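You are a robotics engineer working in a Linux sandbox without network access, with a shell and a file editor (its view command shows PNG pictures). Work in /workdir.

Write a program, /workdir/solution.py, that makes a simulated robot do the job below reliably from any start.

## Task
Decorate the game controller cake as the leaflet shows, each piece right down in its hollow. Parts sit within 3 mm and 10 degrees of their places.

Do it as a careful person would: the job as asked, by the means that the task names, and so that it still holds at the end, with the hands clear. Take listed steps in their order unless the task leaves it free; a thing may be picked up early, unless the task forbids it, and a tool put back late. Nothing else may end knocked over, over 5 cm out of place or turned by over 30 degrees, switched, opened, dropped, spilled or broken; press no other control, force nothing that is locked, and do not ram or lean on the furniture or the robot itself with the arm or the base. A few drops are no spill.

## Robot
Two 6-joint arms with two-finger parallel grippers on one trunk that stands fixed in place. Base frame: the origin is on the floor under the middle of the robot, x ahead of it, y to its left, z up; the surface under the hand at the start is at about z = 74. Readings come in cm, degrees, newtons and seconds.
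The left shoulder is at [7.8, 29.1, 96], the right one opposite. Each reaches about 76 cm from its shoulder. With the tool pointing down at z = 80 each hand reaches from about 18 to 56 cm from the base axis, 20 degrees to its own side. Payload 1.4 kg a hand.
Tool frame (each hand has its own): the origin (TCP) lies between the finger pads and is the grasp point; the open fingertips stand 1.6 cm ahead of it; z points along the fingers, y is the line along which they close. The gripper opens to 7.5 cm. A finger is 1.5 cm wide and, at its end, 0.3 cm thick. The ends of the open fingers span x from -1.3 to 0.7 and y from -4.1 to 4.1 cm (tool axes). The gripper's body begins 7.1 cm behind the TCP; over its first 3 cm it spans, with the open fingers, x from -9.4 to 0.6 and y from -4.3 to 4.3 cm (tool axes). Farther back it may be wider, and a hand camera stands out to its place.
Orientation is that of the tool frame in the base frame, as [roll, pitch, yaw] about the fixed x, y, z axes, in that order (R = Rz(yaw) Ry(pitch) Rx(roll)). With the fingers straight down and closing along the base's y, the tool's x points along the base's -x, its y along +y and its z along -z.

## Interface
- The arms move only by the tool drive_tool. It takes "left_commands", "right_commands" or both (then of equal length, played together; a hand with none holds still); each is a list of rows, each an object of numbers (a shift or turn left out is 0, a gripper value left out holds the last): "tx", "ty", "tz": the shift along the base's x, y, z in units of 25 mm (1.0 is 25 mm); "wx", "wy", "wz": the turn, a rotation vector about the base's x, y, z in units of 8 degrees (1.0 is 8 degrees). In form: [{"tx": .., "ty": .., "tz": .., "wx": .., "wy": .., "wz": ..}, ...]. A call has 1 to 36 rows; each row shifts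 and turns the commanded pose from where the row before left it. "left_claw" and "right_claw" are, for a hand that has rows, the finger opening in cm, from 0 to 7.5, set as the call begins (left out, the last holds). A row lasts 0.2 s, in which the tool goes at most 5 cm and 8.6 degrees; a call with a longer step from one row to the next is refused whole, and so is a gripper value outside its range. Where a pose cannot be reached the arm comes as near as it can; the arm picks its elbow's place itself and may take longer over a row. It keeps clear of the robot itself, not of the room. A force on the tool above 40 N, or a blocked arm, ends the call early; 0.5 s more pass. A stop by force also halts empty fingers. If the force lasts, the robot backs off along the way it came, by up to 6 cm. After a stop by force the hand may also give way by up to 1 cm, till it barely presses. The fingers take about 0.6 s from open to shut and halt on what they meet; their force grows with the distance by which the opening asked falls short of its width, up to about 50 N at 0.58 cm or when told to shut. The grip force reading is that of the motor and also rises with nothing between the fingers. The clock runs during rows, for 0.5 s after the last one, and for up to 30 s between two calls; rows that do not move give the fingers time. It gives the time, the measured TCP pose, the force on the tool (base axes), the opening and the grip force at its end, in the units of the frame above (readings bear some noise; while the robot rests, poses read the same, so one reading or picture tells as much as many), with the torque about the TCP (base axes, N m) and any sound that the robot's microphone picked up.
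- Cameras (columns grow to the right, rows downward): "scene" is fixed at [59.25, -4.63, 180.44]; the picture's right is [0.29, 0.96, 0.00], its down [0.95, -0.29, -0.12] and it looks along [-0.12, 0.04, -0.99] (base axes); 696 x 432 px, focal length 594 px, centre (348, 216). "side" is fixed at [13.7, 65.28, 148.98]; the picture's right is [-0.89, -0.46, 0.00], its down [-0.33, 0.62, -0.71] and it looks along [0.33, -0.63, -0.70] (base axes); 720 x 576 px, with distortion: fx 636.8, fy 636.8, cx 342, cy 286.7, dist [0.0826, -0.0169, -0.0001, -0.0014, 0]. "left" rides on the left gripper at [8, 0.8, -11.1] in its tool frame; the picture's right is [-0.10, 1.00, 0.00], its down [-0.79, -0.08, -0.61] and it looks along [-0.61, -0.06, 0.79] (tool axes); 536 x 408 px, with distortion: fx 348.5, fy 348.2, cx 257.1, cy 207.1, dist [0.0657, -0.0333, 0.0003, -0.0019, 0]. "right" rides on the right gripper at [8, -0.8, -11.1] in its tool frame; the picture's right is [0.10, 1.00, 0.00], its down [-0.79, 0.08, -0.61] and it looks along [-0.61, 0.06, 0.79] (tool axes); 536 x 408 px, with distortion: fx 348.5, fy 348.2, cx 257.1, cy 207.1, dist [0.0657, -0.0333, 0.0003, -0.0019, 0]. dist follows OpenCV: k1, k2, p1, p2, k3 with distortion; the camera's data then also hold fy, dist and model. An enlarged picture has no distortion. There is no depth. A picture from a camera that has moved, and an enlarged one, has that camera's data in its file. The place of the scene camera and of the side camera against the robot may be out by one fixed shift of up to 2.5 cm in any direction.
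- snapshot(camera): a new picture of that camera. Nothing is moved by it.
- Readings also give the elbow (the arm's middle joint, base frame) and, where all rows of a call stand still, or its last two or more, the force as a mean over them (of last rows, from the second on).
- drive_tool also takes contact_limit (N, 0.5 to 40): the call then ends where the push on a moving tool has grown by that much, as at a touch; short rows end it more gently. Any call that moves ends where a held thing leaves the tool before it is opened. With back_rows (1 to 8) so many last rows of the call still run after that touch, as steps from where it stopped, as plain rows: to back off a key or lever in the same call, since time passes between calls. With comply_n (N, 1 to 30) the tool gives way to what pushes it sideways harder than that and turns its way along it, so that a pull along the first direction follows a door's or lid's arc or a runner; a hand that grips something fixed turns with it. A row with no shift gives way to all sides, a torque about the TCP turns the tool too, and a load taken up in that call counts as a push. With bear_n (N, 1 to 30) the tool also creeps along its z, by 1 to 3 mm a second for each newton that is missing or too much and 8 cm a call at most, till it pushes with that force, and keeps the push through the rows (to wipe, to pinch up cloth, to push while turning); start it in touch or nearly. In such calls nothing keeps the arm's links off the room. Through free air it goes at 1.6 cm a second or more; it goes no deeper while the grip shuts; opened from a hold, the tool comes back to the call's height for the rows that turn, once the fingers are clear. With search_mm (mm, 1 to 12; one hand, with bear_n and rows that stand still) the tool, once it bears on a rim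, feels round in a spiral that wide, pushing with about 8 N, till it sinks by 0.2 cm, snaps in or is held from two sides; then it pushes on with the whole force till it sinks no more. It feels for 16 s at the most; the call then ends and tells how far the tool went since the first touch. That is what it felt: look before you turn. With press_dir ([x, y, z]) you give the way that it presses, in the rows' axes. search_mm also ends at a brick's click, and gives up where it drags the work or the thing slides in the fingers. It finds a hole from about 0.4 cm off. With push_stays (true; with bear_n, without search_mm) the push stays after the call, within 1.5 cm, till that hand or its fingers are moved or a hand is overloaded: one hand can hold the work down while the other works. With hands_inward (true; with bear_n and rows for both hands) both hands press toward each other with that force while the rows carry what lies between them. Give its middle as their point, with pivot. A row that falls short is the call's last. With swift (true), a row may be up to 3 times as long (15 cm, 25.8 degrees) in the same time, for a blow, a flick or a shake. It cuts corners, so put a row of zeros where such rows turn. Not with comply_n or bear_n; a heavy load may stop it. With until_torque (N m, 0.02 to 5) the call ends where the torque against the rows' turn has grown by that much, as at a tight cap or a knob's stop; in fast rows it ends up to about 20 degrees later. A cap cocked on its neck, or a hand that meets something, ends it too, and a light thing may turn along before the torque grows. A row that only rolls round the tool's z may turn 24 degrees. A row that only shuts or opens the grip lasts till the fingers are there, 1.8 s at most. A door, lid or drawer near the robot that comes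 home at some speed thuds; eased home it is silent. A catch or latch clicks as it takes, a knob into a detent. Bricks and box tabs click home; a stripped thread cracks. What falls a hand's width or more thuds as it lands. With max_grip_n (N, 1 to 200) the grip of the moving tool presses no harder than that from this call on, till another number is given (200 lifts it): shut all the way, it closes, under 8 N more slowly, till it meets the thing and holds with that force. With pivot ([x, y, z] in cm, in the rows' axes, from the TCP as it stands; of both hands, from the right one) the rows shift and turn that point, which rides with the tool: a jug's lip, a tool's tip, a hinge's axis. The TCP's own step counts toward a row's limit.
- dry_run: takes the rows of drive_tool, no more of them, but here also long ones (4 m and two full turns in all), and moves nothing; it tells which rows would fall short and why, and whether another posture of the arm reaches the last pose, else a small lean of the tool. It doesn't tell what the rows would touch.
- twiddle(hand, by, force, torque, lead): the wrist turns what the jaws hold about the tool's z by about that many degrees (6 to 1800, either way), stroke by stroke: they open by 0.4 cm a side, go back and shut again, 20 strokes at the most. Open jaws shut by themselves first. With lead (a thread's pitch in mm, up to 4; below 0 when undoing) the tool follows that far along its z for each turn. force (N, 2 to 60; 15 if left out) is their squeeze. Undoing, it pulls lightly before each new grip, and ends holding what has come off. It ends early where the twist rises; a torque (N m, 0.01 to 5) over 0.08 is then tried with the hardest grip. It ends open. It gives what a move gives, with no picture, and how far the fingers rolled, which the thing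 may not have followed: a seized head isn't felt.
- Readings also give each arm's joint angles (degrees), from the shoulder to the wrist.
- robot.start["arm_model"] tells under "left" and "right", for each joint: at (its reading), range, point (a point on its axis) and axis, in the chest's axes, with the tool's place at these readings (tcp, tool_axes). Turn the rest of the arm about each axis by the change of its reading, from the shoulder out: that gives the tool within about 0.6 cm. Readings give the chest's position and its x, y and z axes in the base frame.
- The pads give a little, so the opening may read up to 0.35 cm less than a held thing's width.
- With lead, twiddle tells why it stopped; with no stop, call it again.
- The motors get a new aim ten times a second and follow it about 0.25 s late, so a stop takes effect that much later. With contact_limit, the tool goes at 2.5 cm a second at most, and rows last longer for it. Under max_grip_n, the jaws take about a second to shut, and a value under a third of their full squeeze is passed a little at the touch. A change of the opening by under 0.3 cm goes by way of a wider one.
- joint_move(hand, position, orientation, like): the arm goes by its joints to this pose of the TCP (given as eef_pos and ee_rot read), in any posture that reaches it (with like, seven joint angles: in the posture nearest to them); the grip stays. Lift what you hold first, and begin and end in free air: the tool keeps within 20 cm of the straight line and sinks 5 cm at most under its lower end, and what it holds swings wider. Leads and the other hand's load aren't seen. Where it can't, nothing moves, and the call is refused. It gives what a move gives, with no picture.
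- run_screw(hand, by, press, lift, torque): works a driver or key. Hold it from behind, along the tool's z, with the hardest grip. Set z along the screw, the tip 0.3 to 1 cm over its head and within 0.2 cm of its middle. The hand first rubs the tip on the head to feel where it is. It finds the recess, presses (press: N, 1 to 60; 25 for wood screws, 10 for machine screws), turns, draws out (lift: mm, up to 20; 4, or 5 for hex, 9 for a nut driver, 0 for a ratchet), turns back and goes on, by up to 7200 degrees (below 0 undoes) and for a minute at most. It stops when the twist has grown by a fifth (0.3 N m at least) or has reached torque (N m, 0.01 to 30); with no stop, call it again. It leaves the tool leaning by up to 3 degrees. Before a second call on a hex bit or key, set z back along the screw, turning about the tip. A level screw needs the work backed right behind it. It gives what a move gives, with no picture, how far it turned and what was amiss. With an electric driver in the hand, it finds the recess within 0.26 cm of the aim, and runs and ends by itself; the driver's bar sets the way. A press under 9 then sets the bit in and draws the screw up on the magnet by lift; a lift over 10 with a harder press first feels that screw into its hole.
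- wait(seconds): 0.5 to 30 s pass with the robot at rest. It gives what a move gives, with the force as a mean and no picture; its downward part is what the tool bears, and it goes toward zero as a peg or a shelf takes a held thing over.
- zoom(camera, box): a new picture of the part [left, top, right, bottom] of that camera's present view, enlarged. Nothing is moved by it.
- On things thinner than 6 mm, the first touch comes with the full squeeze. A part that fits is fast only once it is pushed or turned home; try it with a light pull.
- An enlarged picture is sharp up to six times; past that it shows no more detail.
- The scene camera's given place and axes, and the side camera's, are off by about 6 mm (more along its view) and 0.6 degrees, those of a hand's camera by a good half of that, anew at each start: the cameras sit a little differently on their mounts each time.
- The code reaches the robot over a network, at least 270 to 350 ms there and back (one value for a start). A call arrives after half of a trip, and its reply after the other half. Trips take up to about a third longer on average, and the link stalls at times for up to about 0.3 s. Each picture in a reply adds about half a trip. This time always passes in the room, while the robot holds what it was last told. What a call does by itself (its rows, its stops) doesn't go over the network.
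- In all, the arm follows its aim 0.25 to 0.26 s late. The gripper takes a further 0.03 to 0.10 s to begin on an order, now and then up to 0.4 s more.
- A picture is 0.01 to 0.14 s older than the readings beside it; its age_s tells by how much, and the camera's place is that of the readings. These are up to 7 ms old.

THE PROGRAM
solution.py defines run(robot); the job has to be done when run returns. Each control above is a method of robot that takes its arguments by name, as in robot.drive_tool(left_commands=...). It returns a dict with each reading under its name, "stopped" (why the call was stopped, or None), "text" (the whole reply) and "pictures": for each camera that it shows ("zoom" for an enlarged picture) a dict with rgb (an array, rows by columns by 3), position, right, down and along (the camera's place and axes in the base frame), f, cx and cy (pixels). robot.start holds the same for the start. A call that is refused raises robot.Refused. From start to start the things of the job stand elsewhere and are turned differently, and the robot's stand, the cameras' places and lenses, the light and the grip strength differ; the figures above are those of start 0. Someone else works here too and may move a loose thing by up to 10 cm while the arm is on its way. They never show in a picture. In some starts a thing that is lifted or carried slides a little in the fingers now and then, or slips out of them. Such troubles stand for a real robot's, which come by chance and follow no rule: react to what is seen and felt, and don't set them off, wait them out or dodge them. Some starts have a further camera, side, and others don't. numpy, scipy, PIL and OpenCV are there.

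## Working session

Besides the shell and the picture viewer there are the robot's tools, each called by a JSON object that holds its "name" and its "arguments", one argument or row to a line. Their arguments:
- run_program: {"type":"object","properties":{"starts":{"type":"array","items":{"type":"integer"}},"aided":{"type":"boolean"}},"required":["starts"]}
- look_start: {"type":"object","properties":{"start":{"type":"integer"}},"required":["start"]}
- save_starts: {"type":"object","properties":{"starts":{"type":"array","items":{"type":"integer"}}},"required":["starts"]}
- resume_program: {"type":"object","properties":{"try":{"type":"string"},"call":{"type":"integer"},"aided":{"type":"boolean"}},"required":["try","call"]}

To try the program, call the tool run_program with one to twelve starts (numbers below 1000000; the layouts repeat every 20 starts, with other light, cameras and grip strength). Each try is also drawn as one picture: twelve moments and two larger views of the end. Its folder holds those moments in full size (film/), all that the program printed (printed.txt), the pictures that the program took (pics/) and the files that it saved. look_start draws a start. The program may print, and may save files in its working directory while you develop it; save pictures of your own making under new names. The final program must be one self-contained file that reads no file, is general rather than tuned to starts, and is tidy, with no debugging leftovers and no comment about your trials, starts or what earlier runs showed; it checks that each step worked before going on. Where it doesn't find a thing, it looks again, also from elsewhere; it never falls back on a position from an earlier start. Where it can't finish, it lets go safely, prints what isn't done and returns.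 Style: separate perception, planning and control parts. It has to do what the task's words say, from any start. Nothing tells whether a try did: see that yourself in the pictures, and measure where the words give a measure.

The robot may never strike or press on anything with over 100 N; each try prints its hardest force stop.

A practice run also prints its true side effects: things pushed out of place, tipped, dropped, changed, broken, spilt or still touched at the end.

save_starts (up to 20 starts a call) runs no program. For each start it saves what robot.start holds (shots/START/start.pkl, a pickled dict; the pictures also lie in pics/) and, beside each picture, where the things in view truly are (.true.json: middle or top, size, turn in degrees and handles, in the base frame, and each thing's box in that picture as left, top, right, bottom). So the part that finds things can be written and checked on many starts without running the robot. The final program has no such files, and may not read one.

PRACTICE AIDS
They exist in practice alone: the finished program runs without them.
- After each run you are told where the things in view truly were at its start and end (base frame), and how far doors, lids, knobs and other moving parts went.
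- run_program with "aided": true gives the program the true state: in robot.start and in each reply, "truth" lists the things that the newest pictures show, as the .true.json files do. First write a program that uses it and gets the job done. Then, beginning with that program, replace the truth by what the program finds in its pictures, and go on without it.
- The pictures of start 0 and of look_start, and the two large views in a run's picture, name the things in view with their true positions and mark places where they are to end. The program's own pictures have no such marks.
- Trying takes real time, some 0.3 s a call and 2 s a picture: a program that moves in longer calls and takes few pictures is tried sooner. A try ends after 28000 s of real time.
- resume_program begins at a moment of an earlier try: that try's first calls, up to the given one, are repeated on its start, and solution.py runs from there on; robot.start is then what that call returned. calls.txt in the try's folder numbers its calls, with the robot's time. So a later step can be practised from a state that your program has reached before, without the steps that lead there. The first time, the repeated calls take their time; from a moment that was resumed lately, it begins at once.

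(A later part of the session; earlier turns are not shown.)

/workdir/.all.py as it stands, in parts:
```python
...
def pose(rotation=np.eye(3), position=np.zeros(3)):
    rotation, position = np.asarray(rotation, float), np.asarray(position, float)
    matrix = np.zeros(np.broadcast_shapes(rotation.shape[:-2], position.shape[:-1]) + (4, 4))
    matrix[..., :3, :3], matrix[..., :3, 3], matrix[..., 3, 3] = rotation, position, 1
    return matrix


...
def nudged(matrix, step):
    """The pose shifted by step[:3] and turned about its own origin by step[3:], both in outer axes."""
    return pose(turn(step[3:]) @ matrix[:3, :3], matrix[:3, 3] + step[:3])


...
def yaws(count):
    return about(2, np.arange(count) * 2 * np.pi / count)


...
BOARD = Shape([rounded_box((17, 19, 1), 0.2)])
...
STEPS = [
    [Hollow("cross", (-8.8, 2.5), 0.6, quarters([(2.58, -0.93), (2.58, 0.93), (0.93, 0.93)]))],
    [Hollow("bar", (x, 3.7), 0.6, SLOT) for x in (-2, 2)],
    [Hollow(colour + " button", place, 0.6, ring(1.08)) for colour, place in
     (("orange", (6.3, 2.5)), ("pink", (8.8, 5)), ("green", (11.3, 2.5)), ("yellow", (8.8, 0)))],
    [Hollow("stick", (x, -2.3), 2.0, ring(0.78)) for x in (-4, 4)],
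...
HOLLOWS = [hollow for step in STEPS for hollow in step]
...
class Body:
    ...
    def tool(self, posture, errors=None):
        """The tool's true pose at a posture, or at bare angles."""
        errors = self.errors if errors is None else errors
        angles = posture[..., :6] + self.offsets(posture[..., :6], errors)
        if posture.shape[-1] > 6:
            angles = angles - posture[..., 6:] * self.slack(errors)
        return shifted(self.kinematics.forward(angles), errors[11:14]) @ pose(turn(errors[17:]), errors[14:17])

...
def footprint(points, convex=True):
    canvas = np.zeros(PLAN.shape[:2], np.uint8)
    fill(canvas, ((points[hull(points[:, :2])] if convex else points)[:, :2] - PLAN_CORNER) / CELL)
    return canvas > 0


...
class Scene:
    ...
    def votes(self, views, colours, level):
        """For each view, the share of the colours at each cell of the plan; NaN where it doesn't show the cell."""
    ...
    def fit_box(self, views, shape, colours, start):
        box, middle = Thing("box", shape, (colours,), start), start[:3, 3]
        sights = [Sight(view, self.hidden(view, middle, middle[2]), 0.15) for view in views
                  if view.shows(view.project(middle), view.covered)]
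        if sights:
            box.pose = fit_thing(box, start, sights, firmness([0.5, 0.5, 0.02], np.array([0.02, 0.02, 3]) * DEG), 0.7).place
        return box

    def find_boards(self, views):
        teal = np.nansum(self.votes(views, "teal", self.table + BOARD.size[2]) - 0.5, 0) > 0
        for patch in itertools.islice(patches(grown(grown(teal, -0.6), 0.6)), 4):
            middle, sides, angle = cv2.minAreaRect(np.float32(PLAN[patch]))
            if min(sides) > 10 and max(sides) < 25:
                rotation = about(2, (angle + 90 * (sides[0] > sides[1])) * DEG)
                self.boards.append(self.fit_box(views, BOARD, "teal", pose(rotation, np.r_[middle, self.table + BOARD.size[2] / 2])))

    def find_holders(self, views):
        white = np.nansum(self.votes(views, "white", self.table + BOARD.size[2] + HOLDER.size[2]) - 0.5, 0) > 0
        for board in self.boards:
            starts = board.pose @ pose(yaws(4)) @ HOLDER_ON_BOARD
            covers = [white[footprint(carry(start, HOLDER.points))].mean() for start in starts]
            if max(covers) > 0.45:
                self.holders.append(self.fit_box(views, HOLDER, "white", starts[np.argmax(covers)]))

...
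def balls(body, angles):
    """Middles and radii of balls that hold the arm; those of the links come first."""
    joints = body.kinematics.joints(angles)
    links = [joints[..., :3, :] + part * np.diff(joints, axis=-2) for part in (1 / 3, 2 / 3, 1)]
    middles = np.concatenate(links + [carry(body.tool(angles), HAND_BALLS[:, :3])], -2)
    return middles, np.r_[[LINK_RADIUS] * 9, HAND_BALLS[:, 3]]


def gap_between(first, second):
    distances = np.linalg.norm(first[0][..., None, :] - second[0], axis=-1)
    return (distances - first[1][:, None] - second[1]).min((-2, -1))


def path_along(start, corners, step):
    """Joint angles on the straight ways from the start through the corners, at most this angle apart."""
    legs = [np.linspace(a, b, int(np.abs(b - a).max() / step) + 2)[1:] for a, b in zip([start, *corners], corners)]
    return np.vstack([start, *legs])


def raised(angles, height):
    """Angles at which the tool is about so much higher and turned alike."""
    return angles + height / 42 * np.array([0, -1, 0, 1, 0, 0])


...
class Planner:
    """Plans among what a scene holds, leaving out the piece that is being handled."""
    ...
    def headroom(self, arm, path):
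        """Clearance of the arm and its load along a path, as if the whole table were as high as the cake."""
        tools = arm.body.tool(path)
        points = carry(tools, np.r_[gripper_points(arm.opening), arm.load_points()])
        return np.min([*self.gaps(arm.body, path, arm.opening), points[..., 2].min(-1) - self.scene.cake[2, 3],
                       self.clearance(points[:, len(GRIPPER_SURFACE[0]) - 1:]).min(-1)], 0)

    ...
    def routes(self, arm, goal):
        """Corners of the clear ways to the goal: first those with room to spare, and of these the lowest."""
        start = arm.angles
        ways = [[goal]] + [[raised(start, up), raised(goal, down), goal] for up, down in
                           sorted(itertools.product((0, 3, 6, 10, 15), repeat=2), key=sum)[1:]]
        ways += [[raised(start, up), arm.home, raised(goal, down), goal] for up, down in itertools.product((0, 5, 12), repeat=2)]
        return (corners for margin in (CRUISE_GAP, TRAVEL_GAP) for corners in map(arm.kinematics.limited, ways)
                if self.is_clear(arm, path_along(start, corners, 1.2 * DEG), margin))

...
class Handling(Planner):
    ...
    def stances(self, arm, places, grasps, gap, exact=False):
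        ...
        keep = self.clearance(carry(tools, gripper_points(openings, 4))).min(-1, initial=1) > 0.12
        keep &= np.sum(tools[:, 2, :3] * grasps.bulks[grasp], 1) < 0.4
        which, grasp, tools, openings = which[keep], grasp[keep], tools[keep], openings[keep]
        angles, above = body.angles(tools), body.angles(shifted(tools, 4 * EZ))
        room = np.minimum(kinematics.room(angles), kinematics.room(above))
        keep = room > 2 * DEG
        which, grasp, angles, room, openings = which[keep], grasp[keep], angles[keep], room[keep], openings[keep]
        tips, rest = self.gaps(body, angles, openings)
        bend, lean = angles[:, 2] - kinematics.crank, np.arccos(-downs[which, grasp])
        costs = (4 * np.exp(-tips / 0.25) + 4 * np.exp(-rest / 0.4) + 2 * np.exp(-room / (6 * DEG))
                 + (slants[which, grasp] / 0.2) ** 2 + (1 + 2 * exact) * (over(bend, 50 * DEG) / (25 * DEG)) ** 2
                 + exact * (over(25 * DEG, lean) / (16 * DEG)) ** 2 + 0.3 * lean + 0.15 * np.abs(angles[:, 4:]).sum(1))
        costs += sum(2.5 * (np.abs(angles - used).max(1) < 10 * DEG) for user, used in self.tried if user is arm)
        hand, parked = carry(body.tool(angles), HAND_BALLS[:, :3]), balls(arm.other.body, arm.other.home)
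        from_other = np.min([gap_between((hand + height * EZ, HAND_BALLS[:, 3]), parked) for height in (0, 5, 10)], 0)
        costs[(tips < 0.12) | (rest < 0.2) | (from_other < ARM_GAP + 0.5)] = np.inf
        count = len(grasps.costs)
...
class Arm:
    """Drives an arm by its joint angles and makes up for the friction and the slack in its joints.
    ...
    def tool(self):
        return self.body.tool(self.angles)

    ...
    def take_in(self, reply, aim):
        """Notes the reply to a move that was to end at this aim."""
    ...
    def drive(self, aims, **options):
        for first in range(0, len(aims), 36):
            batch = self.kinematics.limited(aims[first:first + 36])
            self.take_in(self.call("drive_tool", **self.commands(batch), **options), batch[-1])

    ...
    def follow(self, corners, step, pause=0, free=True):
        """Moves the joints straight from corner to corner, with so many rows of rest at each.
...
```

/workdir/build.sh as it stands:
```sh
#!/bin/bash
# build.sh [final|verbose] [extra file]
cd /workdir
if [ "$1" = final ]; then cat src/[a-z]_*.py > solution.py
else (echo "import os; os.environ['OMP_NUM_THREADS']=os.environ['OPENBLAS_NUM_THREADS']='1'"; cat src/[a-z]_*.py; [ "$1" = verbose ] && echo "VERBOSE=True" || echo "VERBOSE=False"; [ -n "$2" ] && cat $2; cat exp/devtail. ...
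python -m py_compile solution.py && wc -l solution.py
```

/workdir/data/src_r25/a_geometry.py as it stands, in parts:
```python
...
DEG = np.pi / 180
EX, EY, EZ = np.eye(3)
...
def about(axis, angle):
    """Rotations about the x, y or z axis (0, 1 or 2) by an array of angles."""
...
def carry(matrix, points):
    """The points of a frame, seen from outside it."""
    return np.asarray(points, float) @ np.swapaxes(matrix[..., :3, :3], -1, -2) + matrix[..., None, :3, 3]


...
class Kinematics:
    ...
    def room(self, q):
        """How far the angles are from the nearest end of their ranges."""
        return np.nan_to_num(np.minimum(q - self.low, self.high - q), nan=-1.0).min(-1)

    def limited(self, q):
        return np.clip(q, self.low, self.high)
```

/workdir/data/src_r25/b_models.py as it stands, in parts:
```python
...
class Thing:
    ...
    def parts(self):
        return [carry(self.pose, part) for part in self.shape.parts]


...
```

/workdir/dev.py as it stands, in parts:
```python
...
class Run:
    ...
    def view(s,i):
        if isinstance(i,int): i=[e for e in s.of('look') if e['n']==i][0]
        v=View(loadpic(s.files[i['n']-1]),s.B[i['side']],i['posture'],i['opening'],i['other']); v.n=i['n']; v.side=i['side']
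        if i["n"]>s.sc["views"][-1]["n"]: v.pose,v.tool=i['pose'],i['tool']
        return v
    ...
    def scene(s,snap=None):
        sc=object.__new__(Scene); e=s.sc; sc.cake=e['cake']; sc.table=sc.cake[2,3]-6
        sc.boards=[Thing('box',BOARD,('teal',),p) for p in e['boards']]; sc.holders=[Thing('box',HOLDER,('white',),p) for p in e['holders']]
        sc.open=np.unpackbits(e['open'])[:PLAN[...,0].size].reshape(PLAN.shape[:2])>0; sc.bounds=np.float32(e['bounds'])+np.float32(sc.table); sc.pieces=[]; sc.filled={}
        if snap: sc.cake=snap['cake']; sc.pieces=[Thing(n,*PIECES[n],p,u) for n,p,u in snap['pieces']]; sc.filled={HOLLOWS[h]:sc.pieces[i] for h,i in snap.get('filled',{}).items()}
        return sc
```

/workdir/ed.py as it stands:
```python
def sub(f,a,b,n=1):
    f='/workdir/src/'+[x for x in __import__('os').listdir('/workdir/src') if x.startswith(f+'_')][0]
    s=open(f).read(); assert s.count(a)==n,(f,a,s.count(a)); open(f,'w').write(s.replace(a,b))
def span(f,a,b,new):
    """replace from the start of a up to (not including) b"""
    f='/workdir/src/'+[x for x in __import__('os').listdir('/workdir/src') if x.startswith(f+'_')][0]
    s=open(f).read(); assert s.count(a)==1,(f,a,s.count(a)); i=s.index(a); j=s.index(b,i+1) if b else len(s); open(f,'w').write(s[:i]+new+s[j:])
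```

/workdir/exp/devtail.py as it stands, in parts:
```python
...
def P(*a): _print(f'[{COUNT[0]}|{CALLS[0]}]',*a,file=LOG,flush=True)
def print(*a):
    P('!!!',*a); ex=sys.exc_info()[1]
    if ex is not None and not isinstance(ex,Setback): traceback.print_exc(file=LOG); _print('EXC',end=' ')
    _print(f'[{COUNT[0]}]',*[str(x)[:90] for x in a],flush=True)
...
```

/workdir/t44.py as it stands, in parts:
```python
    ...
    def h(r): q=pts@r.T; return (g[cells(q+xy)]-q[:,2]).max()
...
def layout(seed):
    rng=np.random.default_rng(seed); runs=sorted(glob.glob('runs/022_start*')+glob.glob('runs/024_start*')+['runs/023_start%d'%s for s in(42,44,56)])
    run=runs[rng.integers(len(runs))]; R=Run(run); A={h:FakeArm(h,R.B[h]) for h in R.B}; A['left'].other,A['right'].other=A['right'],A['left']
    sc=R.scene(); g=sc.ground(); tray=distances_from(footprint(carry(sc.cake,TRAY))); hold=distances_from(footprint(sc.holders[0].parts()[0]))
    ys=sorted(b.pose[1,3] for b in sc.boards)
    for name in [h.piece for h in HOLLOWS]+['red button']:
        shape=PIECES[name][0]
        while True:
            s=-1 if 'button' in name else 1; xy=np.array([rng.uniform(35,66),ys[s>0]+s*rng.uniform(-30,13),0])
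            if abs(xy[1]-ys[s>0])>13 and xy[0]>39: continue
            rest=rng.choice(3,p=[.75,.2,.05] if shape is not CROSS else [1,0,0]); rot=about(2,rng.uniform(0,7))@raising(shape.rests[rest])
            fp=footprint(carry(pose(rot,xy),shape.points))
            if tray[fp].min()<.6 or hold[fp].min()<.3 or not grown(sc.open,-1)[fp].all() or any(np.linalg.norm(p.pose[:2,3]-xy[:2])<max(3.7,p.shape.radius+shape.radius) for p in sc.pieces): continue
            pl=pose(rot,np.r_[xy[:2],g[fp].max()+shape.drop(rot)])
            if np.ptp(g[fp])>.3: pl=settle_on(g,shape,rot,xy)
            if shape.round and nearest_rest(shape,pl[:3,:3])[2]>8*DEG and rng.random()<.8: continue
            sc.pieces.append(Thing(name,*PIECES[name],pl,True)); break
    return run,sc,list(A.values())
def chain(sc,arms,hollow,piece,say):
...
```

View /workdir/view/a.png

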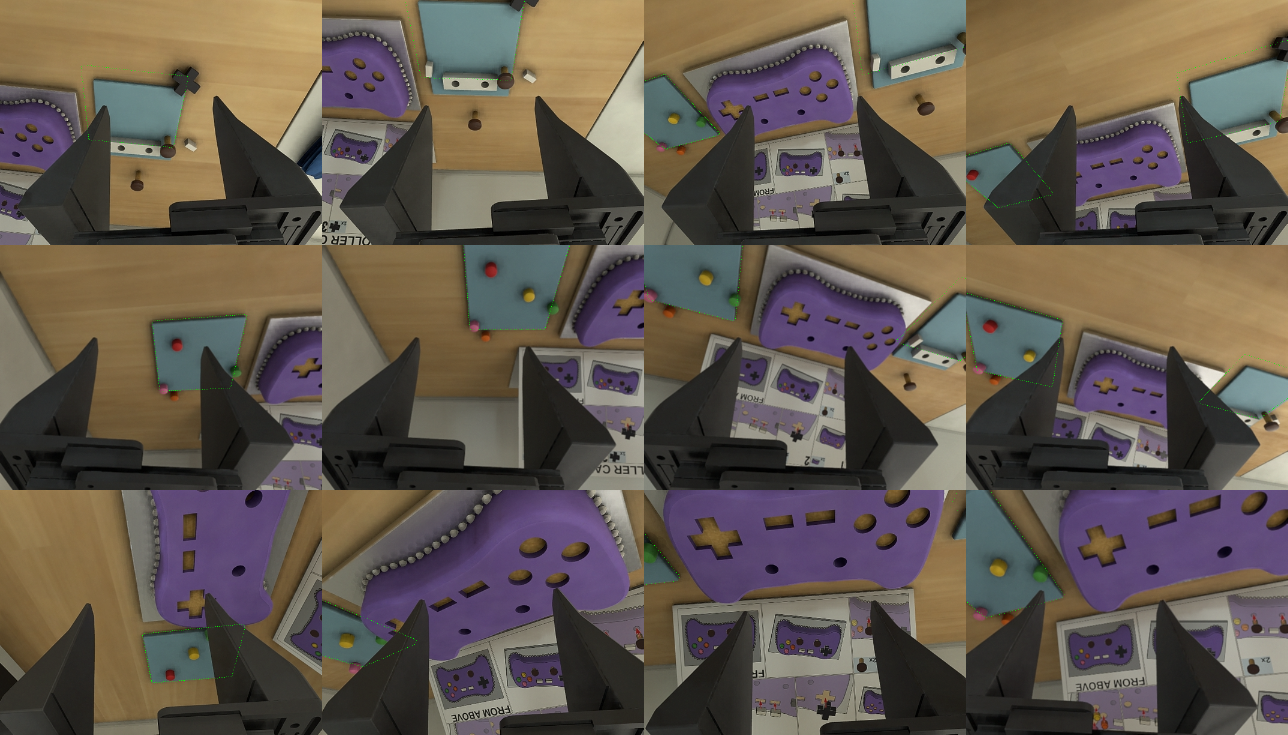

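```bash
cd /workdir; sed -n 60,80p src/b_models.py; cat > t46.py <<'E'
from dev import *
ims=[]
for run in sys.argv[1:]:
    R=Run(run); sc=R.scene(); V=[R.view(i) for i in R.sc['views']]
    teal=np.nansum(sc.votes(V,'teal',sc.table+1)-.5,0)>0; white=np.nansum(sc.votes(V,'white',sc.table+2.8)-.5,0)>0
    im=np.zeros(teal.shape+(3,),np.uint8); im[teal]=(160,150,70); im[white]=255
    sc.boards,sc.holders=[],[]; sc.find_boards(V)
    if hasattr(sc,'find_holders'): sc.find_holders(V)
    for b in sc.boards+sc.holders:
        f=np.uint8(footprint(b.parts()[0])); im[(f-cv2.erode(f,np.ones((3,3))))>0]=(0,0,255)
    print(run,[(b.pose[:2,3],round(np.degrees(np.arctan2(b.pose[1,0],b.pose[0,0])))) for b in sc.boards+sc.holders])
    ims.append(im[90:550,110:260])
cv2.imwrite('view/a.png',np.vstack([np.hstack((ims+[0*ims[0]]*9)[i:i+9]) for i in range(0,len(ims),9)]))
E
python t46.py runs/022_start* runs/025_start{69,73,77}
```

```text
               (Pinch(pose(position=-0.07 * EZ), 2.0, (0, 0.72)), Pinch(ENDWISE, 1.9, (0.5, 0.5), 1),
                Pinch(ENDWISE @ pose(OVER), 1.9, (0.5, 0.5), 1)), True)
BAR = Shape([rounded_box((2.6, 1.2, 1.8), 0.15)], np.r_[yaws(2), yaws(2) @ OVER], (EZ, EY, EX),
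            (Pinch(pose(), 1.2, (1.15, 0.75)), Pinch(pose(about(2, 90 * DEG)), 2.6, (0.45, 0.75)),
             Pinch(ENDWISE, 1.8, (1.15, 0.45), 1)))
CROSS = Shape([rounded_box((5, 1.7, 1.8), 0.15), rounded_box((1.7, 5, 1.8), 0.15)], np.r_[yaws(4), yaws(4) @ OVER],
              (EZ, EX, unit([1, 1, 0])), (Pinch(pose(), 5.0, (0.7, 0.75)), Pinch(pose(position=1.7 * EX), 1.7, (0.65, 0.75), 2)))
STICK = Shape([revolved([(1.6, 1.2), (1.6, 2.08), (1.3, 2.3), (0, 2.45)]),
               revolved([(0.62, -2.45), (0.7, -2.37), (0.7, 1.2)])], yaws(36), (EZ, unit([0.97, 0, 0.24]), -EZ),
              (Pinch(pose(position=1.64 * EZ), 3.2, (0, 0.44)), Pinch(pose(position=-0.6 * EZ), 1.4, (0, 1.7), 0.5)), True)
BOARD = Shape([rounded_box((17, 19, 1), 0.2)])
HOLDER = Shape([rounded_box((11, 3, 1.8), 0.05)])
HOLDER_ON_BOARD = pose(position=(0, 5, 1.4))


@dataclass(eq=False)
class Thing:
    name: str
    shape: Shape
    colours: tuple  # for each part of the shape, the names of the colours that it may show
    pose: np.ndarray = None
runs/022_start0 [(array([ 52.  , -27.07]), 89), (array([53.98, 30.35]), 88), (array([59.05, 30.2 ]), -92)]
runs/022_start1 [(array([ 50.88, -25.13]), 92), (array([44.19, 30.23]), -179)]
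runs/022_start13 [(array([ 51.05, -32.6 ]), 90), (array([58.19, 24.81]), 94), (array([63.18, 25.18]), -86)]
runs/022_start15 [(array([ 52.17, -26.91]), 88), (array([51.49, 28.05]), 88), (array([56.55, 27.75]), -92)]
runs/022_start17 [(array([ 54.13, -19.43]), 93), (array([50.25, 36.78]), 87), (array([55.26, 36.38]), -94)]
runs/022_start19 [(array([ 52.37, -18.74]), 94), (array([52.95, 38.19]), 87), (array([57.94, 37.85]), -94)]
runs/025_start69 [(array([ 50.86, -17.64]), 89), (array([51.87, 38.86]), 89), (array([56.9 , 38.73]), -91)]
runs/025_start73 [(array([ 51.04, -33.  ]), 90), (array([58.48, 24.51]), 94), (array([63.67, 24.92]), -85)]
runs/025_start77 [(array([ 54.15, -19.41]), 93), (array([50.21, 36.77]), 87), (array([55.26, 36.41]), -93)]
```

View /workdir/view/a.png

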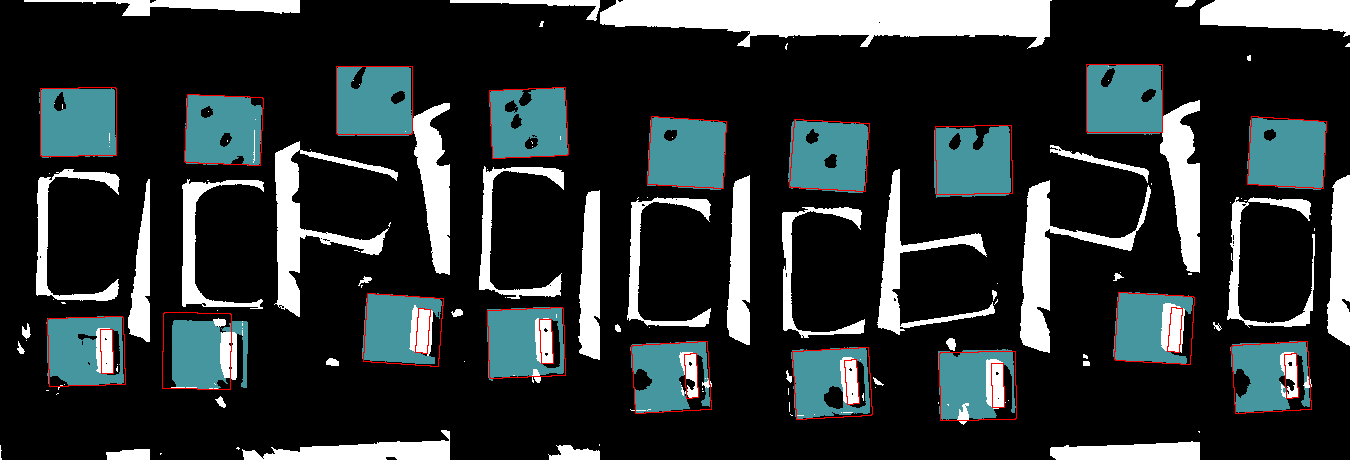

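```bash
cd /workdir; cat > /tmp/e.py <<'E'
from ed import *
sub('e','''            if min(sides) > 10 and max(sides) < 25:
                rotation = about(2, (angle + 90 * (sides[0] > sides[1])) * DEG)
                self.boards.append(self.fit_box(views, BOARD, "teal", pose(rotation, np.r_[middle, self.table + BOARD.size[2] / 2])))
''','''            if min(sides) > 10 and max(sides) < 25:
                flush = pose(position=(BOARD.size[1] - np.tile(sides[::-1], 2))[:, None] / 2 * EY)  # the rest of it may be covered
                starts = pose(about(2, angle * DEG) @ yaws(4), np.r_[middle, self.table + BOARD.size[2] / 2]) @ flush
                start = max(starts, key=lambda start: teal[footprint(carry(start, BOARD.points))].sum())
                self.boards.append(self.fit_box(views, BOARD, "teal", start))
''')
sub('g','np.arccos(-downs[which, grasp])','np.arccos(np.minimum(-downs[which, grasp], 1))')
E
python /tmp/e.py || (cp /tmp/e.py e_tmp.py && python e_tmp.py); grep -n "def pose" -A8 src/a_geometry.py; python t46.py runs/022_start* runs/025_start* runs/024_start4*
```

```text
50:def pose(rotation=np.eye(3), position=np.zeros(3)):
51-    rotation, position = np.asarray(rotation, float), np.asarray(position, float)
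52-    matrix = np.zeros(np.broadcast_shapes(rotation.shape[:-2], position.shape[:-1]) + (4, 4))
53-    matrix[..., :3, :3], matrix[..., :3, 3], matrix[..., 3, 3] = rotation, position, 1
54-    return matrix
55-
56-
57-def inverse(matrix):
58-    rotation = np.swapaxes(matrix[..., :3, :3], -1, -2)
runs/022_start0 [(array([ 52.  , -27.07]), 89), (array([53.98, 30.36]), 88), (array([59.05, 30.2 ]), -92)]
runs/022_start1 [(array([ 50.88, -25.13]), -88), (array([47.72, 31.26]), -89), (array([52.64, 31.32]), -89)]
runs/022_start13 [(array([ 51.04, -32.6 ]), 90), (array([58.19, 24.81]), 94), (array([63.18, 25.18]), -86)]
runs/022_start15 [(array([ 52.17, -26.91]), 88), (array([51.54, 28.03]), 88), (array([56.56, 27.75]), -92)]
runs/022_start17 [(array([ 54.13, -19.43]), 93), (array([50.25, 36.78]), -93), (array([55.26, 36.38]), -94)]
runs/022_start19 [(array([ 52.36, -18.74]), -86), (array([52.9, 38.2]), -93), (array([57.94, 37.85]), -93)]
runs/025_start66 [(array([ 50.87, -32.07]), 89), (array([51.74, 24.23]), 89), (array([56.84, 24.21]), -91)]
runs/025_start69 [(array([ 50.86, -17.64]), 89), (array([51.87, 38.86]), -91), (array([56.9 , 38.74]), -91)]
runs/025_start73 [(array([ 51.03, -32.97]), 90), (array([58.48, 24.51]), 94), (array([63.67, 24.92]), -85)]
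runs/025_start75 [(array([ 52.35, -27.03]), 88), (array([51.65, 28.03]), -92), (array([56.73, 27.75]), -92)]
runs/025_start77 [(array([ 54.15, -19.41]), -87), (array([50.21, 36.77]), -93), (array([55.26, 36.41]), -93)]
runs/025_start79 [(array([ 52.24, -19.  ]), 93), (array([53.14, 38.09]), -94), (array([58.13, 37.75]), -94)]
runs/024_start43 [(array([ 51.12, -16.79]), 90), (array([51.34, 34.9 ]), -88), (array([56.45, 34.97]), -88)]
runs/024_start45 [(array([ 51.34, -21.42]), 90), (array([51.36, 34.8 ]), -90), (array([56.48, 34.73]), -90)]
runs/024_start46 [(array([ 50.89, -32.02]), 89), (array([51.69, 24.25]), 89), (array([56.74, 24.19]), -91)]
runs/024_start48 [(array([ 51.16, -21.24]), 90), (array([50.7 , 34.95]), -90), (array([55.86, 34.94]), -89)]
```

View /workdir/view/a.png

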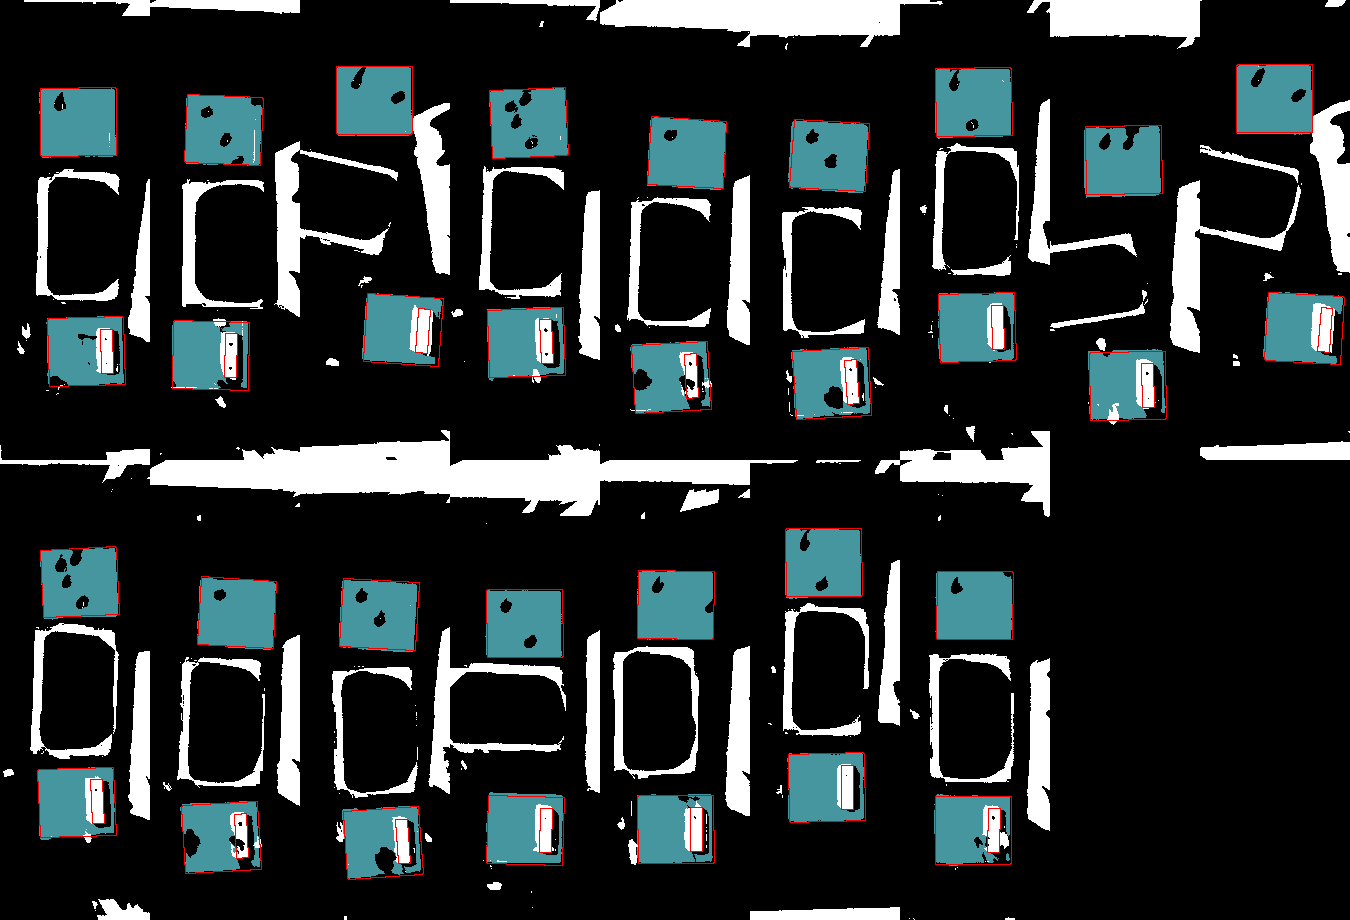

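```bash
cd /workdir; rm -f e_tmp.py; cat src/a_geometry.py | sed -n 75,158p; cat > t47.py <<'E'
import t44
from t44 import *
seed,hi=int(sys.argv[1]),int(sys.argv[2])
run,sc,arms=layout(seed)
_r=Planner.routes
def routes(P,arm,goal):
    r=list(itertools.islice(_r(P,arm,goal),1))
    if not r:
        start=arm.angles; print('start',start/DEG,'goal',goal/DEG,'home',arm.home/DEG, arm.body.tool(start)[:3,3],arm.body.tool(goal)[:3,3])
        for c in ([goal],[raised(start,6),raised(goal,6),goal],[raised(start,15),raised(goal,15),goal],[raised(start,5),arm.home,raised(goal,5),goal]):
            path=path_along(start,arm.kinematics.limited(c),1.2*DEG); k=max(1,len(path)//25)
            print('gap',P.headroom(arm,path)[::k],P.headroom(arm,path)[-1]); print('room',arm.kinematics.room(path)[::k]/DEG); print('other',gap_between(balls(arm.body,path),balls(arm.other.body,arm.other.angles)).min())
    return iter(r)
Planner.routes=routes
for hollow in [h for step in STEPS for h in sorted(step,key=lambda h:-(sc.cake@h.seat())[0,3])]:
    seat=sc.cake@hollow.seat(); piece=min((p for p in sc.pieces if p.name==hollow.piece and p not in sc.filled.values()),key=lambda p:np.linalg.norm(p.pose[:3,3]-seat[:3,3]))
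    if HOLLOWS.index(hollow)==hi or hi<0: print(chain(sc,arms,hollow,piece,False))
    piece.pose=seat; sc.filled[hollow]=piece
E
sed -i "s/runs=sorted(glob.glob('runs\/022_start\*')/runs=sorted([r.replace('022_start1#','025_start66') for r in glob.glob('runs\/022_start*')]/" t44.py; python t47.py 14 4; python t47.py 0 -1
```

```text
def difference(to, start):
    """The step that nudges the pose `start` to the pose `to`."""
    return np.r_[to[:3, 3] - start[:3, 3], turn_vector(to[:3, :3] @ start[:3, :3].T)]


def angle_between(a, b):
    return np.arccos(np.clip(np.sum(unit(a) * unit(b), -1), -1, 1))


def wrapped(angle):
    return (angle + np.pi) % (2 * np.pi) - np.pi


class Kinematics:
    """Closed-form kinematics of one arm.

    Its six angles are the swing, three pitches, the side lean and the roll; all are signed alike for both arms.
    """

    DOWN = np.diag([-1.0, 1.0, -1.0])
    MOVING = [0, 1, 3, 4, 5, 6]

    def __init__(self, model, chest):
        points, axes = np.array(model["point"])[self.MOVING], np.array(model["axis"])[self.MOVING]
        tool = np.array(model["tool_axes"]).T
        out = np.cross(axes[1], EZ)
        along = np.linalg.lstsq(np.c_[axes[4], -axes[5]], points[5] - points[4], rcond=None)[0][0]
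        wrist = points[4] + along * axes[4]
        links = [points[2] - points[1], points[3] - points[2], wrist - points[3]]
        self.base = np.r_[points[0, :2], points[1, 2]] + chest
        self.offset = (points[1] - points[0]) @ out
        self.lengths = np.linalg.norm(links, axis=1)
        self.tcp = tool.T @ (model["tcp"] - wrist)
        self.sign = np.sign([axes[0, 2], 1, 1, 1, axes[4] @ np.cross(links[2], axes[1]), -axes[5] @ tool[:, 2]])
        self.zero = np.array([0, 0, 0, 0, 90, 0])
        at = self.from_readings(model["at"])
        self.crank = at[1] + at[2] - np.arctan2(links[1] @ out, links[1][2])
        ends = [self.from_readings(end) for end in np.array(model["range"]).T]
        self.low, self.high = np.min(ends, 0) + 2 * DEG, np.max(ends, 0) - 2 * DEG
        self.low[2] = max(self.low[2], self.crank + 18 * DEG)  # the elbow is never to be straight

    def from_readings(self, degrees):
        return self.sign * (np.array(degrees)[self.MOVING] - self.zero) * DEG

    def to_readings(self, q):
        return np.insert(self.sign * q / DEG + self.zero, 2, 0)

    def joints(self, q):
        """Places of the shoulder, the elbow, the wrist's pitch joint and the wrist's centre: (..., 4, 3)."""
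        out = np.stack([np.cos(q[..., 0]), np.sin(q[..., 0]), 0 * q[..., 0]], -1)
        pitches = np.cumsum(q[..., 1:4], -1) - [0, self.crank, 0]
        links = self.lengths[:, None] * (np.sin(pitches)[..., None] * out[..., None, :] + np.cos(pitches)[..., None] * EZ)
        shoulder = (self.base + self.offset * out)[..., None, :]
        return np.concatenate([shoulder, shoulder + np.cumsum(links, -2)], -2)

    def forward(self, q):
        q = np.asarray(q, float)
        rotation = (about(2, q[..., 0]) @ about(1, q[..., 1:4].sum(-1) - np.pi) @ about(0, q[..., 4])
                    @ about(2, q[..., 5]) @ self.DOWN)
        return pose(rotation, self.joints(q)[..., 3, :] + rotation @ self.tcp)

    def solve(self, tool):
        """Elbow-up angles for tool poses; NaN where the arm is too short."""
        wrist = tool[..., :3, 3] - tool[..., :3, :3] @ self.tcp - self.base
        swing = np.arctan2(wrist[..., 1], wrist[..., 0])
        m = about(2, -swing) @ tool[..., :3, :3] @ self.DOWN
        pitch = np.arctan2(m[..., 0, 2], m[..., 2, 2]) + np.pi
        lean, roll = -np.arcsin(np.clip(m[..., 1, 2], -1, 1)), np.arctan2(m[..., 1, 0], m[..., 1, 1])
        a, b, c = self.lengths
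        out = np.hypot(wrist[..., 0], wrist[..., 1]) - self.offset - c * np.sin(pitch)
        up = wrist[..., 2] - c * np.cos(pitch)
        cosine = (out ** 2 + up ** 2 - a * a - b * b) / (2 * a * b)
        bend = np.arccos(np.where(np.abs(cosine) <= 1, cosine, np.nan))
        shoulder = np.arctan2(out, up) - np.arctan2(b * np.sin(bend), a + b * np.cos(bend))
        elbow = bend + self.crank
        return np.stack([swing, shoulder, elbow, pitch - shoulder - elbow, lean, roll], -1)

    def room(self, q):
        """How far the angles are from the nearest end of their ranges."""
        return np.nan_to_num(np.minimum(q - self.low, self.high - q), nan=-1.0).min(-1)

    def limited(self, q):
        return np.clip(q, self.low, self.high)
start [ -5.02 -15.19 117.01  73.18   0.     0.02] goal [-40.29  10.93 137.63   9.1   47.08  69.52] home [ -5.02 -15.19 117.01  73.18   0.     0.02] [ 22.28 -31.39  97.98] [ 34.77 -43.15  83.33]
gap [3.32 3.32 3.32 3.32 3.32 3.32 3.32 3.32 3.32 3.32 3.32 3.32 3.32 3.32 3.32 3.32 3.32 3.32 3.24 2.31 1.97 1.57 0.85 0.07 0.32 0.82 1.57 1.57 1.96 1.78] 1.7848002141600858
room [12.82 15.03 17.24 19.45 21.66 23.87 26.08 28.29 30.5  32.71 34.92 37.13 39.34 41.55 43.75 45.32 44.61 43.9  43.19 42.48 41.77 41.06 40.35 39.64 38.93 38.22 37.5  36.79
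 36.08 35.37]
other 48.025839958425685
gap [3.32 3.32 3.32 3.32 3.32 3.32 3.32 3.32 3.32 3.32 3.32 3.32 3.32 3.32 3.32 3.32 3.32 3.32 3.32 3.32 3.32 3.32 3.32 3.32 3.32 3.2  2.37 1.87 1.33 0.65 0.32 0.82 1.57
 2.57 2.57 2.7  1.78] 1.7848002141600858
room [12.82 10.48  8.15  5.81  5.74  7.95 10.16 12.37 14.58 16.79 19.   21.21 23.42 25.63 27.84 30.05 32.26 34.46 36.67 38.88 41.09 43.3  42.84 42.13 41.41 40.7  39.99 39.28
 38.57 37.86 37.15 36.44 35.73 35.37 35.37 35.37 35.37]
other 47.20795552272028
gap [3.32 3.32 3.32 3.32 3.32 3.32 3.32 3.32 3.32 3.32 3.32 3.32 3.32 3.32 3.32 3.32 3.32 2.57 2.57 2.57 2.57 3.32 3.32 3.32 2.57 2.31 1.19 1.57 1.57 2.57 2.57 2.23] 1.7848002141600858
room [12.82 10.69  8.55  6.41  4.27  2.14  0.    2.92  5.84  8.76 11.68 14.59 17.51 20.43 23.35 26.27 29.19 32.11 35.03 37.95 40.86 39.99 38.93 37.86 36.79 35.73 35.37 35.37
 35.37 35.37 35.37 35.37]
other 45.47932953480503
gap [3.32 3.32 3.32 3.32 3.32 3.32 3.32 3.32 3.32 3.32 3.32 3.32 3.32 3.32 3.32 3.32 3.32 3.32 2.43 1.68 0.9  0.32 0.82 2.57 2.57 2.23] 1.7848002141600858
room [12.82  9.41  6.    9.41 12.82 15.78 18.75 21.71 24.67 27.63 30.59 33.55 36.51 39.47 42.44 44.26 43.19 42.13 41.06 39.99 38.93 37.86 36.79 35.73 35.37 35.37]
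other 47.93315598929789
('NO WAY TO PICK', [])
('ok', ['l w5.0 tips 0.96 rest 1.57 bend 141/54'])
('ok', ['l w2.6 tips 0.94 rest 2.40 bend 138/38'])
('ok', ['l w1.2 tips 0.84 rest 2.21 bend 98/50', 'r w1.2 tips 1.00 rest 1.44 bend 96/39'])
('ok', ['r w2.0 tips 0.76 rest 2.68 bend 68/52'])
start [-26.47  20.71 130.08 -20.91   2.57  -1.59] goal [-43.38  40.78  77.72  81.32  19.15 -46.3 ] home [ -5.02 -15.17 117.04  73.13   0.     0.02] [ 46.07 -49.45  83.94] [ 36.   -47.04  89.5 ]
gap [ 2.    1.52  1.08  0.66  0.3  -0.01 -0.27 -0.47 -0.62 -0.72 -0.76 -0.74 -0.67 -0.55 -0.37 -0.14  0.14  0.46  0.83  1.24  1.6   1.45  1.14  1.19  1.04  0.89  0.74  0.94
  0.89] 0.844573974609375
room [42.92 44.75 46.58 48.4  50.23 52.06 53.88 55.71 57.53 59.36 61.19 63.01 64.12 60.55 56.98 53.42 49.85 46.28 42.72 39.15 35.58 32.02 28.45 24.89 21.32 17.75 14.19 10.62
  7.05]
other 51.44409243589815
gap [ 2.    3.32  3.32  3.32  3.32  3.32  3.32  3.32  3.32  3.32  3.32  3.32  3.32  3.32  3.32  3.32  2.89  2.64  2.44  2.24  1.99  1.79  1.34  1.09  1.04  0.84  0.6   0.4
  0.2   0.15 -0.25  0.09  0.64] 0.844573974609375
room [42.92 42.92 42.92 44.19 46.08 47.97 49.86 51.76 53.65 55.54 57.43 59.32 61.22 60.66 57.09 53.53 49.96 46.39 42.82 39.25 35.68 32.12 28.55 24.98 21.41 17.84 14.27 10.71
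  7.14  3.57  0.    2.    4.01]
other 50.83317409779549
gap [2.   3.32 3.32 3.32 3.32 3.32 3.32 3.32 3.32 3.32 3.32 3.32 3.32 3.32 3.32 3.32 3.32 3.32 3.32 3.32 3.   2.5  2.25 1.6  0.59 0.05 0.05 0.64] 0.844573974609375
room [42.92 42.92 42.92 42.92 42.92 44.36 47.23 50.1  52.96 55.83 58.7  55.66 50.92 46.18 41.45 36.71 31.97 27.24 22.5  17.76 13.03  8.29  3.55  0.26  1.3   2.34  3.38  4.42]
other 49.86547250897378
gap [ 2.    3.32  3.32  3.32  3.32  3.32  3.32  3.32  3.32  3.32  3.32  3.32  3.32  3.32  3.32  3.32  3.32  3.32  3.32  3.32  3.32  3.32  3.09  1.24 -0.    0.64] 0.844573974609375
room [42.92 42.92 43.64 44.53 45.42 46.32 47.21 48.1  48.99 49.89 47.52 41.54 35.57 29.59 23.62 17.65 12.55 10.98  9.41  7.85  6.28  4.71  3.14  1.57  0.    3.9 ]
other 48.120609913586854
('NO WAY TO PUT', ['r w2.0 tips 0.82 rest 0.97 bend 118/73'])
('ok', ['r w2.0 tips 0.76 rest 2.27 bend 61/65'])
('ok', ['r w2.0 tips 0.72 rest 1.52 bend 38/84'])
('ok', ['r w3.2 tips 2.85 rest 2.05 bend 83/60'])
('ok', ['r w3.2 tips 3.40 rest 3.31 bend 54/95'])
```

```bash
cd /workdir; cat > e_tmp.py <<'E'
from ed import *
sub('g','''        ways += [[raised(start, up), arm.home, raised(goal, down), goal] for up, down in itertools.product((0, 5, 12), repeat=2)]
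''','''        for up, down in itertools.product((0, 5, 12), repeat=2):
            first, last = raised(start, up), raised(goal, down)
            ways += [[first, arm.home, last, goal], [first, np.r_[arm.home[0], first[1:]], np.r_[arm.home[0], last[1:]], last, goal]]
''')
E
python e_tmp.py; rm e_tmp.py; python - <<'E'
s=open('/workdir/t44.py').read()
s=s.replace("r.replace('022_start1#','025_start66') for r in glob.glob('runs/022_start*')","r for r in glob.glob('runs/022_start*')")
s=s.replace("run=runs[rng.integers(len(runs))];","run=runs[rng.integers(len(runs))]; run='runs/025_start69' if run.endswith('022_start1') else run;")
open('/workdir/t44.py','w').write(s)
E
python t47.py 14 4 | tail -1; python t47.py 0 -1 | grep "^("; (OMP_NUM_THREADS=1 OPENBLAS_NUM_THREADS=1 nohup nice python t44.py 30 200 > /tmp/chain2.txt 2>&1 &)
```

```text
('ok', ['r w2.0 tips 0.28 rest 0.43 bend 127/47'])
('ok', ['l w5.0 tips 0.96 rest 1.57 bend 141/54'])
('ok', ['l w2.6 tips 0.94 rest 2.40 bend 138/38'])
('ok', ['l w1.2 tips 0.84 rest 2.21 bend 98/50', 'r w1.2 tips 1.00 rest 1.44 bend 96/39'])
('ok', ['r w2.0 tips 0.76 rest 2.68 bend 68/52'])
('ok', ['r w2.0 tips 0.82 rest 0.97 bend 118/73', 'r w2.0 tips 0.28 rest 0.43 bend 117/61'])
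('ok', ['r w2.0 tips 0.76 rest 2.27 bend 61/65'])
('ok', ['r w2.0 tips 0.72 rest 1.52 bend 38/84'])
('ok', ['r w3.2 tips 2.85 rest 2.05 bend 83/60'])
('ok', ['r w3.2 tips 3.40 rest 3.31 bend 54/95'])
```

```bash
cd /workdir; sed -n 95,160p src/i_job.py; sed -n 1,60p src/a_geometry.py
```

```text
                    views.append(arm.look(cake[:3, 3], 27))
            self.park(arm)
        self.scene = Scene(self.calibrate(views, cake), views)
        return views

    def look_round(self, arm, stances):
        """Views from these stances. The camera is set right by the table's colour and the own fingers on the way."""
        views = []
        for stance in stances:
            arm.swing([arm.stance(*stance)])
            views.append(arm.look())
            if arm.body.mount is arm.body.given_mount:
                arm.body.tint = views[-1].wood_tint()
                arm.body.fit_mount(arm.look(carry(arm.tool, [-EX])[0], 8.5))
        arm.swing([arm.home])
        return views

    def calibrate(self, views, cake):
        """Calibrates the arms on the cake, which is near the given pose if there is one. Returns its pose, if known."""
        bodies = [arm.body for arm in self.arms]
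        for _ in range(3 if cake is None else 2):
            for view in views:
                view.update()
            found = [find_cake(view, TABLE_LEVEL + CAKE_HEIGHT, view.covered) if cake is None else
                     fit_cake(view, cake, view.covered, firmness(1, 1.5 * DEG), 2) for view in views]
            found = [(view, fit, information) for view, (fit, information) in zip(views, found) if fit.support > 0.55 and fit.seen > 60]
            if not found:
                break
            best = max((fit for _, fit, _ in found), key=lambda fit: fit.support ** 2 * fit.seen)
            cake = calibrate(bodies, [(view, inverse(view.pose) @ fit.place, information) for view, fit, information in found],
                             best.place if cake is None else cake)
        for view in views:
            view.update()
        return cake

    def follow_cake(self):
        """Finds the cake anew, and takes what sits in it along."""
        scene = self.scene
        for arm in self.arms:
            self.park(arm)
        for far in (False, True):
            view = self.peer(Planner(scene), scene.cake[:3, 3], 4, looking_along(EX - 2 * EZ, 38), 40, far)
            fit, _ = find_cake(view, scene.cake[2, 3], view.covered)
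            if fit.support > 0.4 and fit.seen > 60:
                move = difference(fit.place, scene.cake) * [1, 1, 0, 0, 0, 1]
                cake = nudged(scene.cake, move) if np.any(np.abs(move) > spreads(0.6, 1.5 * DEG)) else scene.cake
                for piece in scene.filled.values():
                    piece.pose = cake @ inverse(scene.cake) @ piece.pose
                scene.cake = cake
                return

    def examine(self, piece):
        """Looks closely, from up to four sides, at where a piece is thought to be. Tells whether it is there."""
        scene, shape, offset = self.scene, piece.shape, abs(piece.shape.parts[0][:, 2].mean())
        near = np.minimum(piece.pose[:3, 3], [np.inf, np.inf, scene.ground()[cells(piece.pose[:3, 3])] + shape.size[2] / 2 + offset])
        piece.pose, piece.sure = pose(piece.pose[:3, :3], near), False
        planner, views, seen, axis = Planner(scene, piece), [], {}, EZ
        for elevation in (60, 25, 45, 45):
            cost = looking_down(elevation, [near - view.pose[:3, 3] for view in views], axis=axis)
            views.append(self.peer(planner, near, shape.radius, cost, 2 * shape.radius + 4 * offset + (3.5 if views else 6.5)))
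            pixel = scene.pick_out(views[-1], piece.name, near, 2 + shape.radius)
            if pixel is not None:
                seen[views[-1]] = pixel
                near = meeting_point(seen, seen.values(), near)
            if 2 * len(seen) < len(views):
                break
import itertools
from contextlib import suppress
from dataclasses import dataclass, field, replace
from functools import cache, cached_property

import cv2
import numpy as np
from scipy import ndimage
from scipy.linalg import block_diag
from scipy.optimize import least_squares
from scipy.spatial.transform import Rotation

# =====================================================================================================================
# Geometry. Lengths are in cm, angles in radians, poses are 4 x 4 matrices.
# =====================================================================================================================

DEG = np.pi / 180
EX, EY, EZ = np.eye(3)
SHOULDER = 1  # the number of the first pitch joint


class Setback(Exception):
    """Something went otherwise than planned; it is worth looking again and making a new plan."""


def unit(v):
    v = np.asarray(v, float)
    return v / np.maximum(np.linalg.norm(v, axis=-1, keepdims=True), 1e-12)


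def turn(vector):
    """Rotation matrix (or matrices) of a rotation vector (or vectors)."""
    return Rotation.from_rotvec(np.asarray(vector, float)).as_matrix()


def turn_vector(matrix):
    return Rotation.from_matrix(matrix).as_rotvec()


def about(axis, angle):
    """Rotations about the x, y or z axis (0, 1 or 2) by an array of angles."""
    c, s = np.cos(angle), np.sin(angle)
    i, j = (axis + 1) % 3, (axis + 2) % 3
    matrix = np.zeros(np.shape(angle) + (3, 3))
    matrix[..., axis, axis] = 1
    matrix[..., i, i], matrix[..., i, j], matrix[..., j, i], matrix[..., j, j] = c, -s, s, c
    return matrix


def pose(rotation=np.eye(3), position=np.zeros(3)):
    rotation, position = np.asarray(rotation, float), np.asarray(position, float)
    matrix = np.zeros(np.broadcast_shapes(rotation.shape[:-2], position.shape[:-1]) + (4, 4))
    matrix[..., :3, :3], matrix[..., :3, 3], matrix[..., 3, 3] = rotation, position, 1
    return matrix


def inverse(matrix):
    rotation = np.swapaxes(matrix[..., :3, :3], -1, -2)
    return pose(rotation, -(rotation @ matrix[..., :3, 3:])[..., 0])
```

```bash
cd /workdir; cat > exp/inject.py <<'E'

# ---- practice only: drops and slides made by the test itself ----
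_swing=Arm.swing; INJ=dict(rng=None,done=set(),drops=0)
def swing(arm,corners):
    if INJ['rng'] is None: INJ['rng']=np.random.default_rng(int(abs(sum(arm.robot.start['left_eef_pos']))*100))
    rng=INJ['rng']
    if arm.piece and id(arm.piece) not in INJ['done']:
        INJ['done'].add(id(arm.piece)); u=rng.random()
        if u<.45 and INJ['drops']<4:
            INJ['drops']+=1
            path=path_along(arm.angles,corners,1*DEG); k=max(1,int(min(rng.uniform(0,1.3),1)*(len(path)-1)))
            arm.follow(list(path[k:0:-12][::-1]),3.0)
            P('INJECT DROP',arm.piece.name,(arm.tool@arm.hold)[:3,3]); piece=arm.piece; arm.piece=None
            arm.drive([arm.aim]*5,**{arm.side+'_claw':min(arm.opening+1.5,7.5)}); arm.drive([arm.aim]*6,**{arm.side+'_claw':0.}); arm.piece=piece
            arm.take_in(dict(LAST[0],stopped='the held thing left the tool'),arm.aim)
        elif u<.8:
            d=np.r_[rng.uniform(-.4,.4),0,rng.uniform(-.4,.4),0,rng.uniform(-12,12)*DEG,0]; P('INJECT SLIDE',arm.piece.name,d[:3],d[4]/DEG); arm.hold=nudged(arm.hold,d)
    return _swing(arm,corners)
Arm.swing=swing
E
./build.sh dev exp/inject.py
```

```text
2399 solution.py
```

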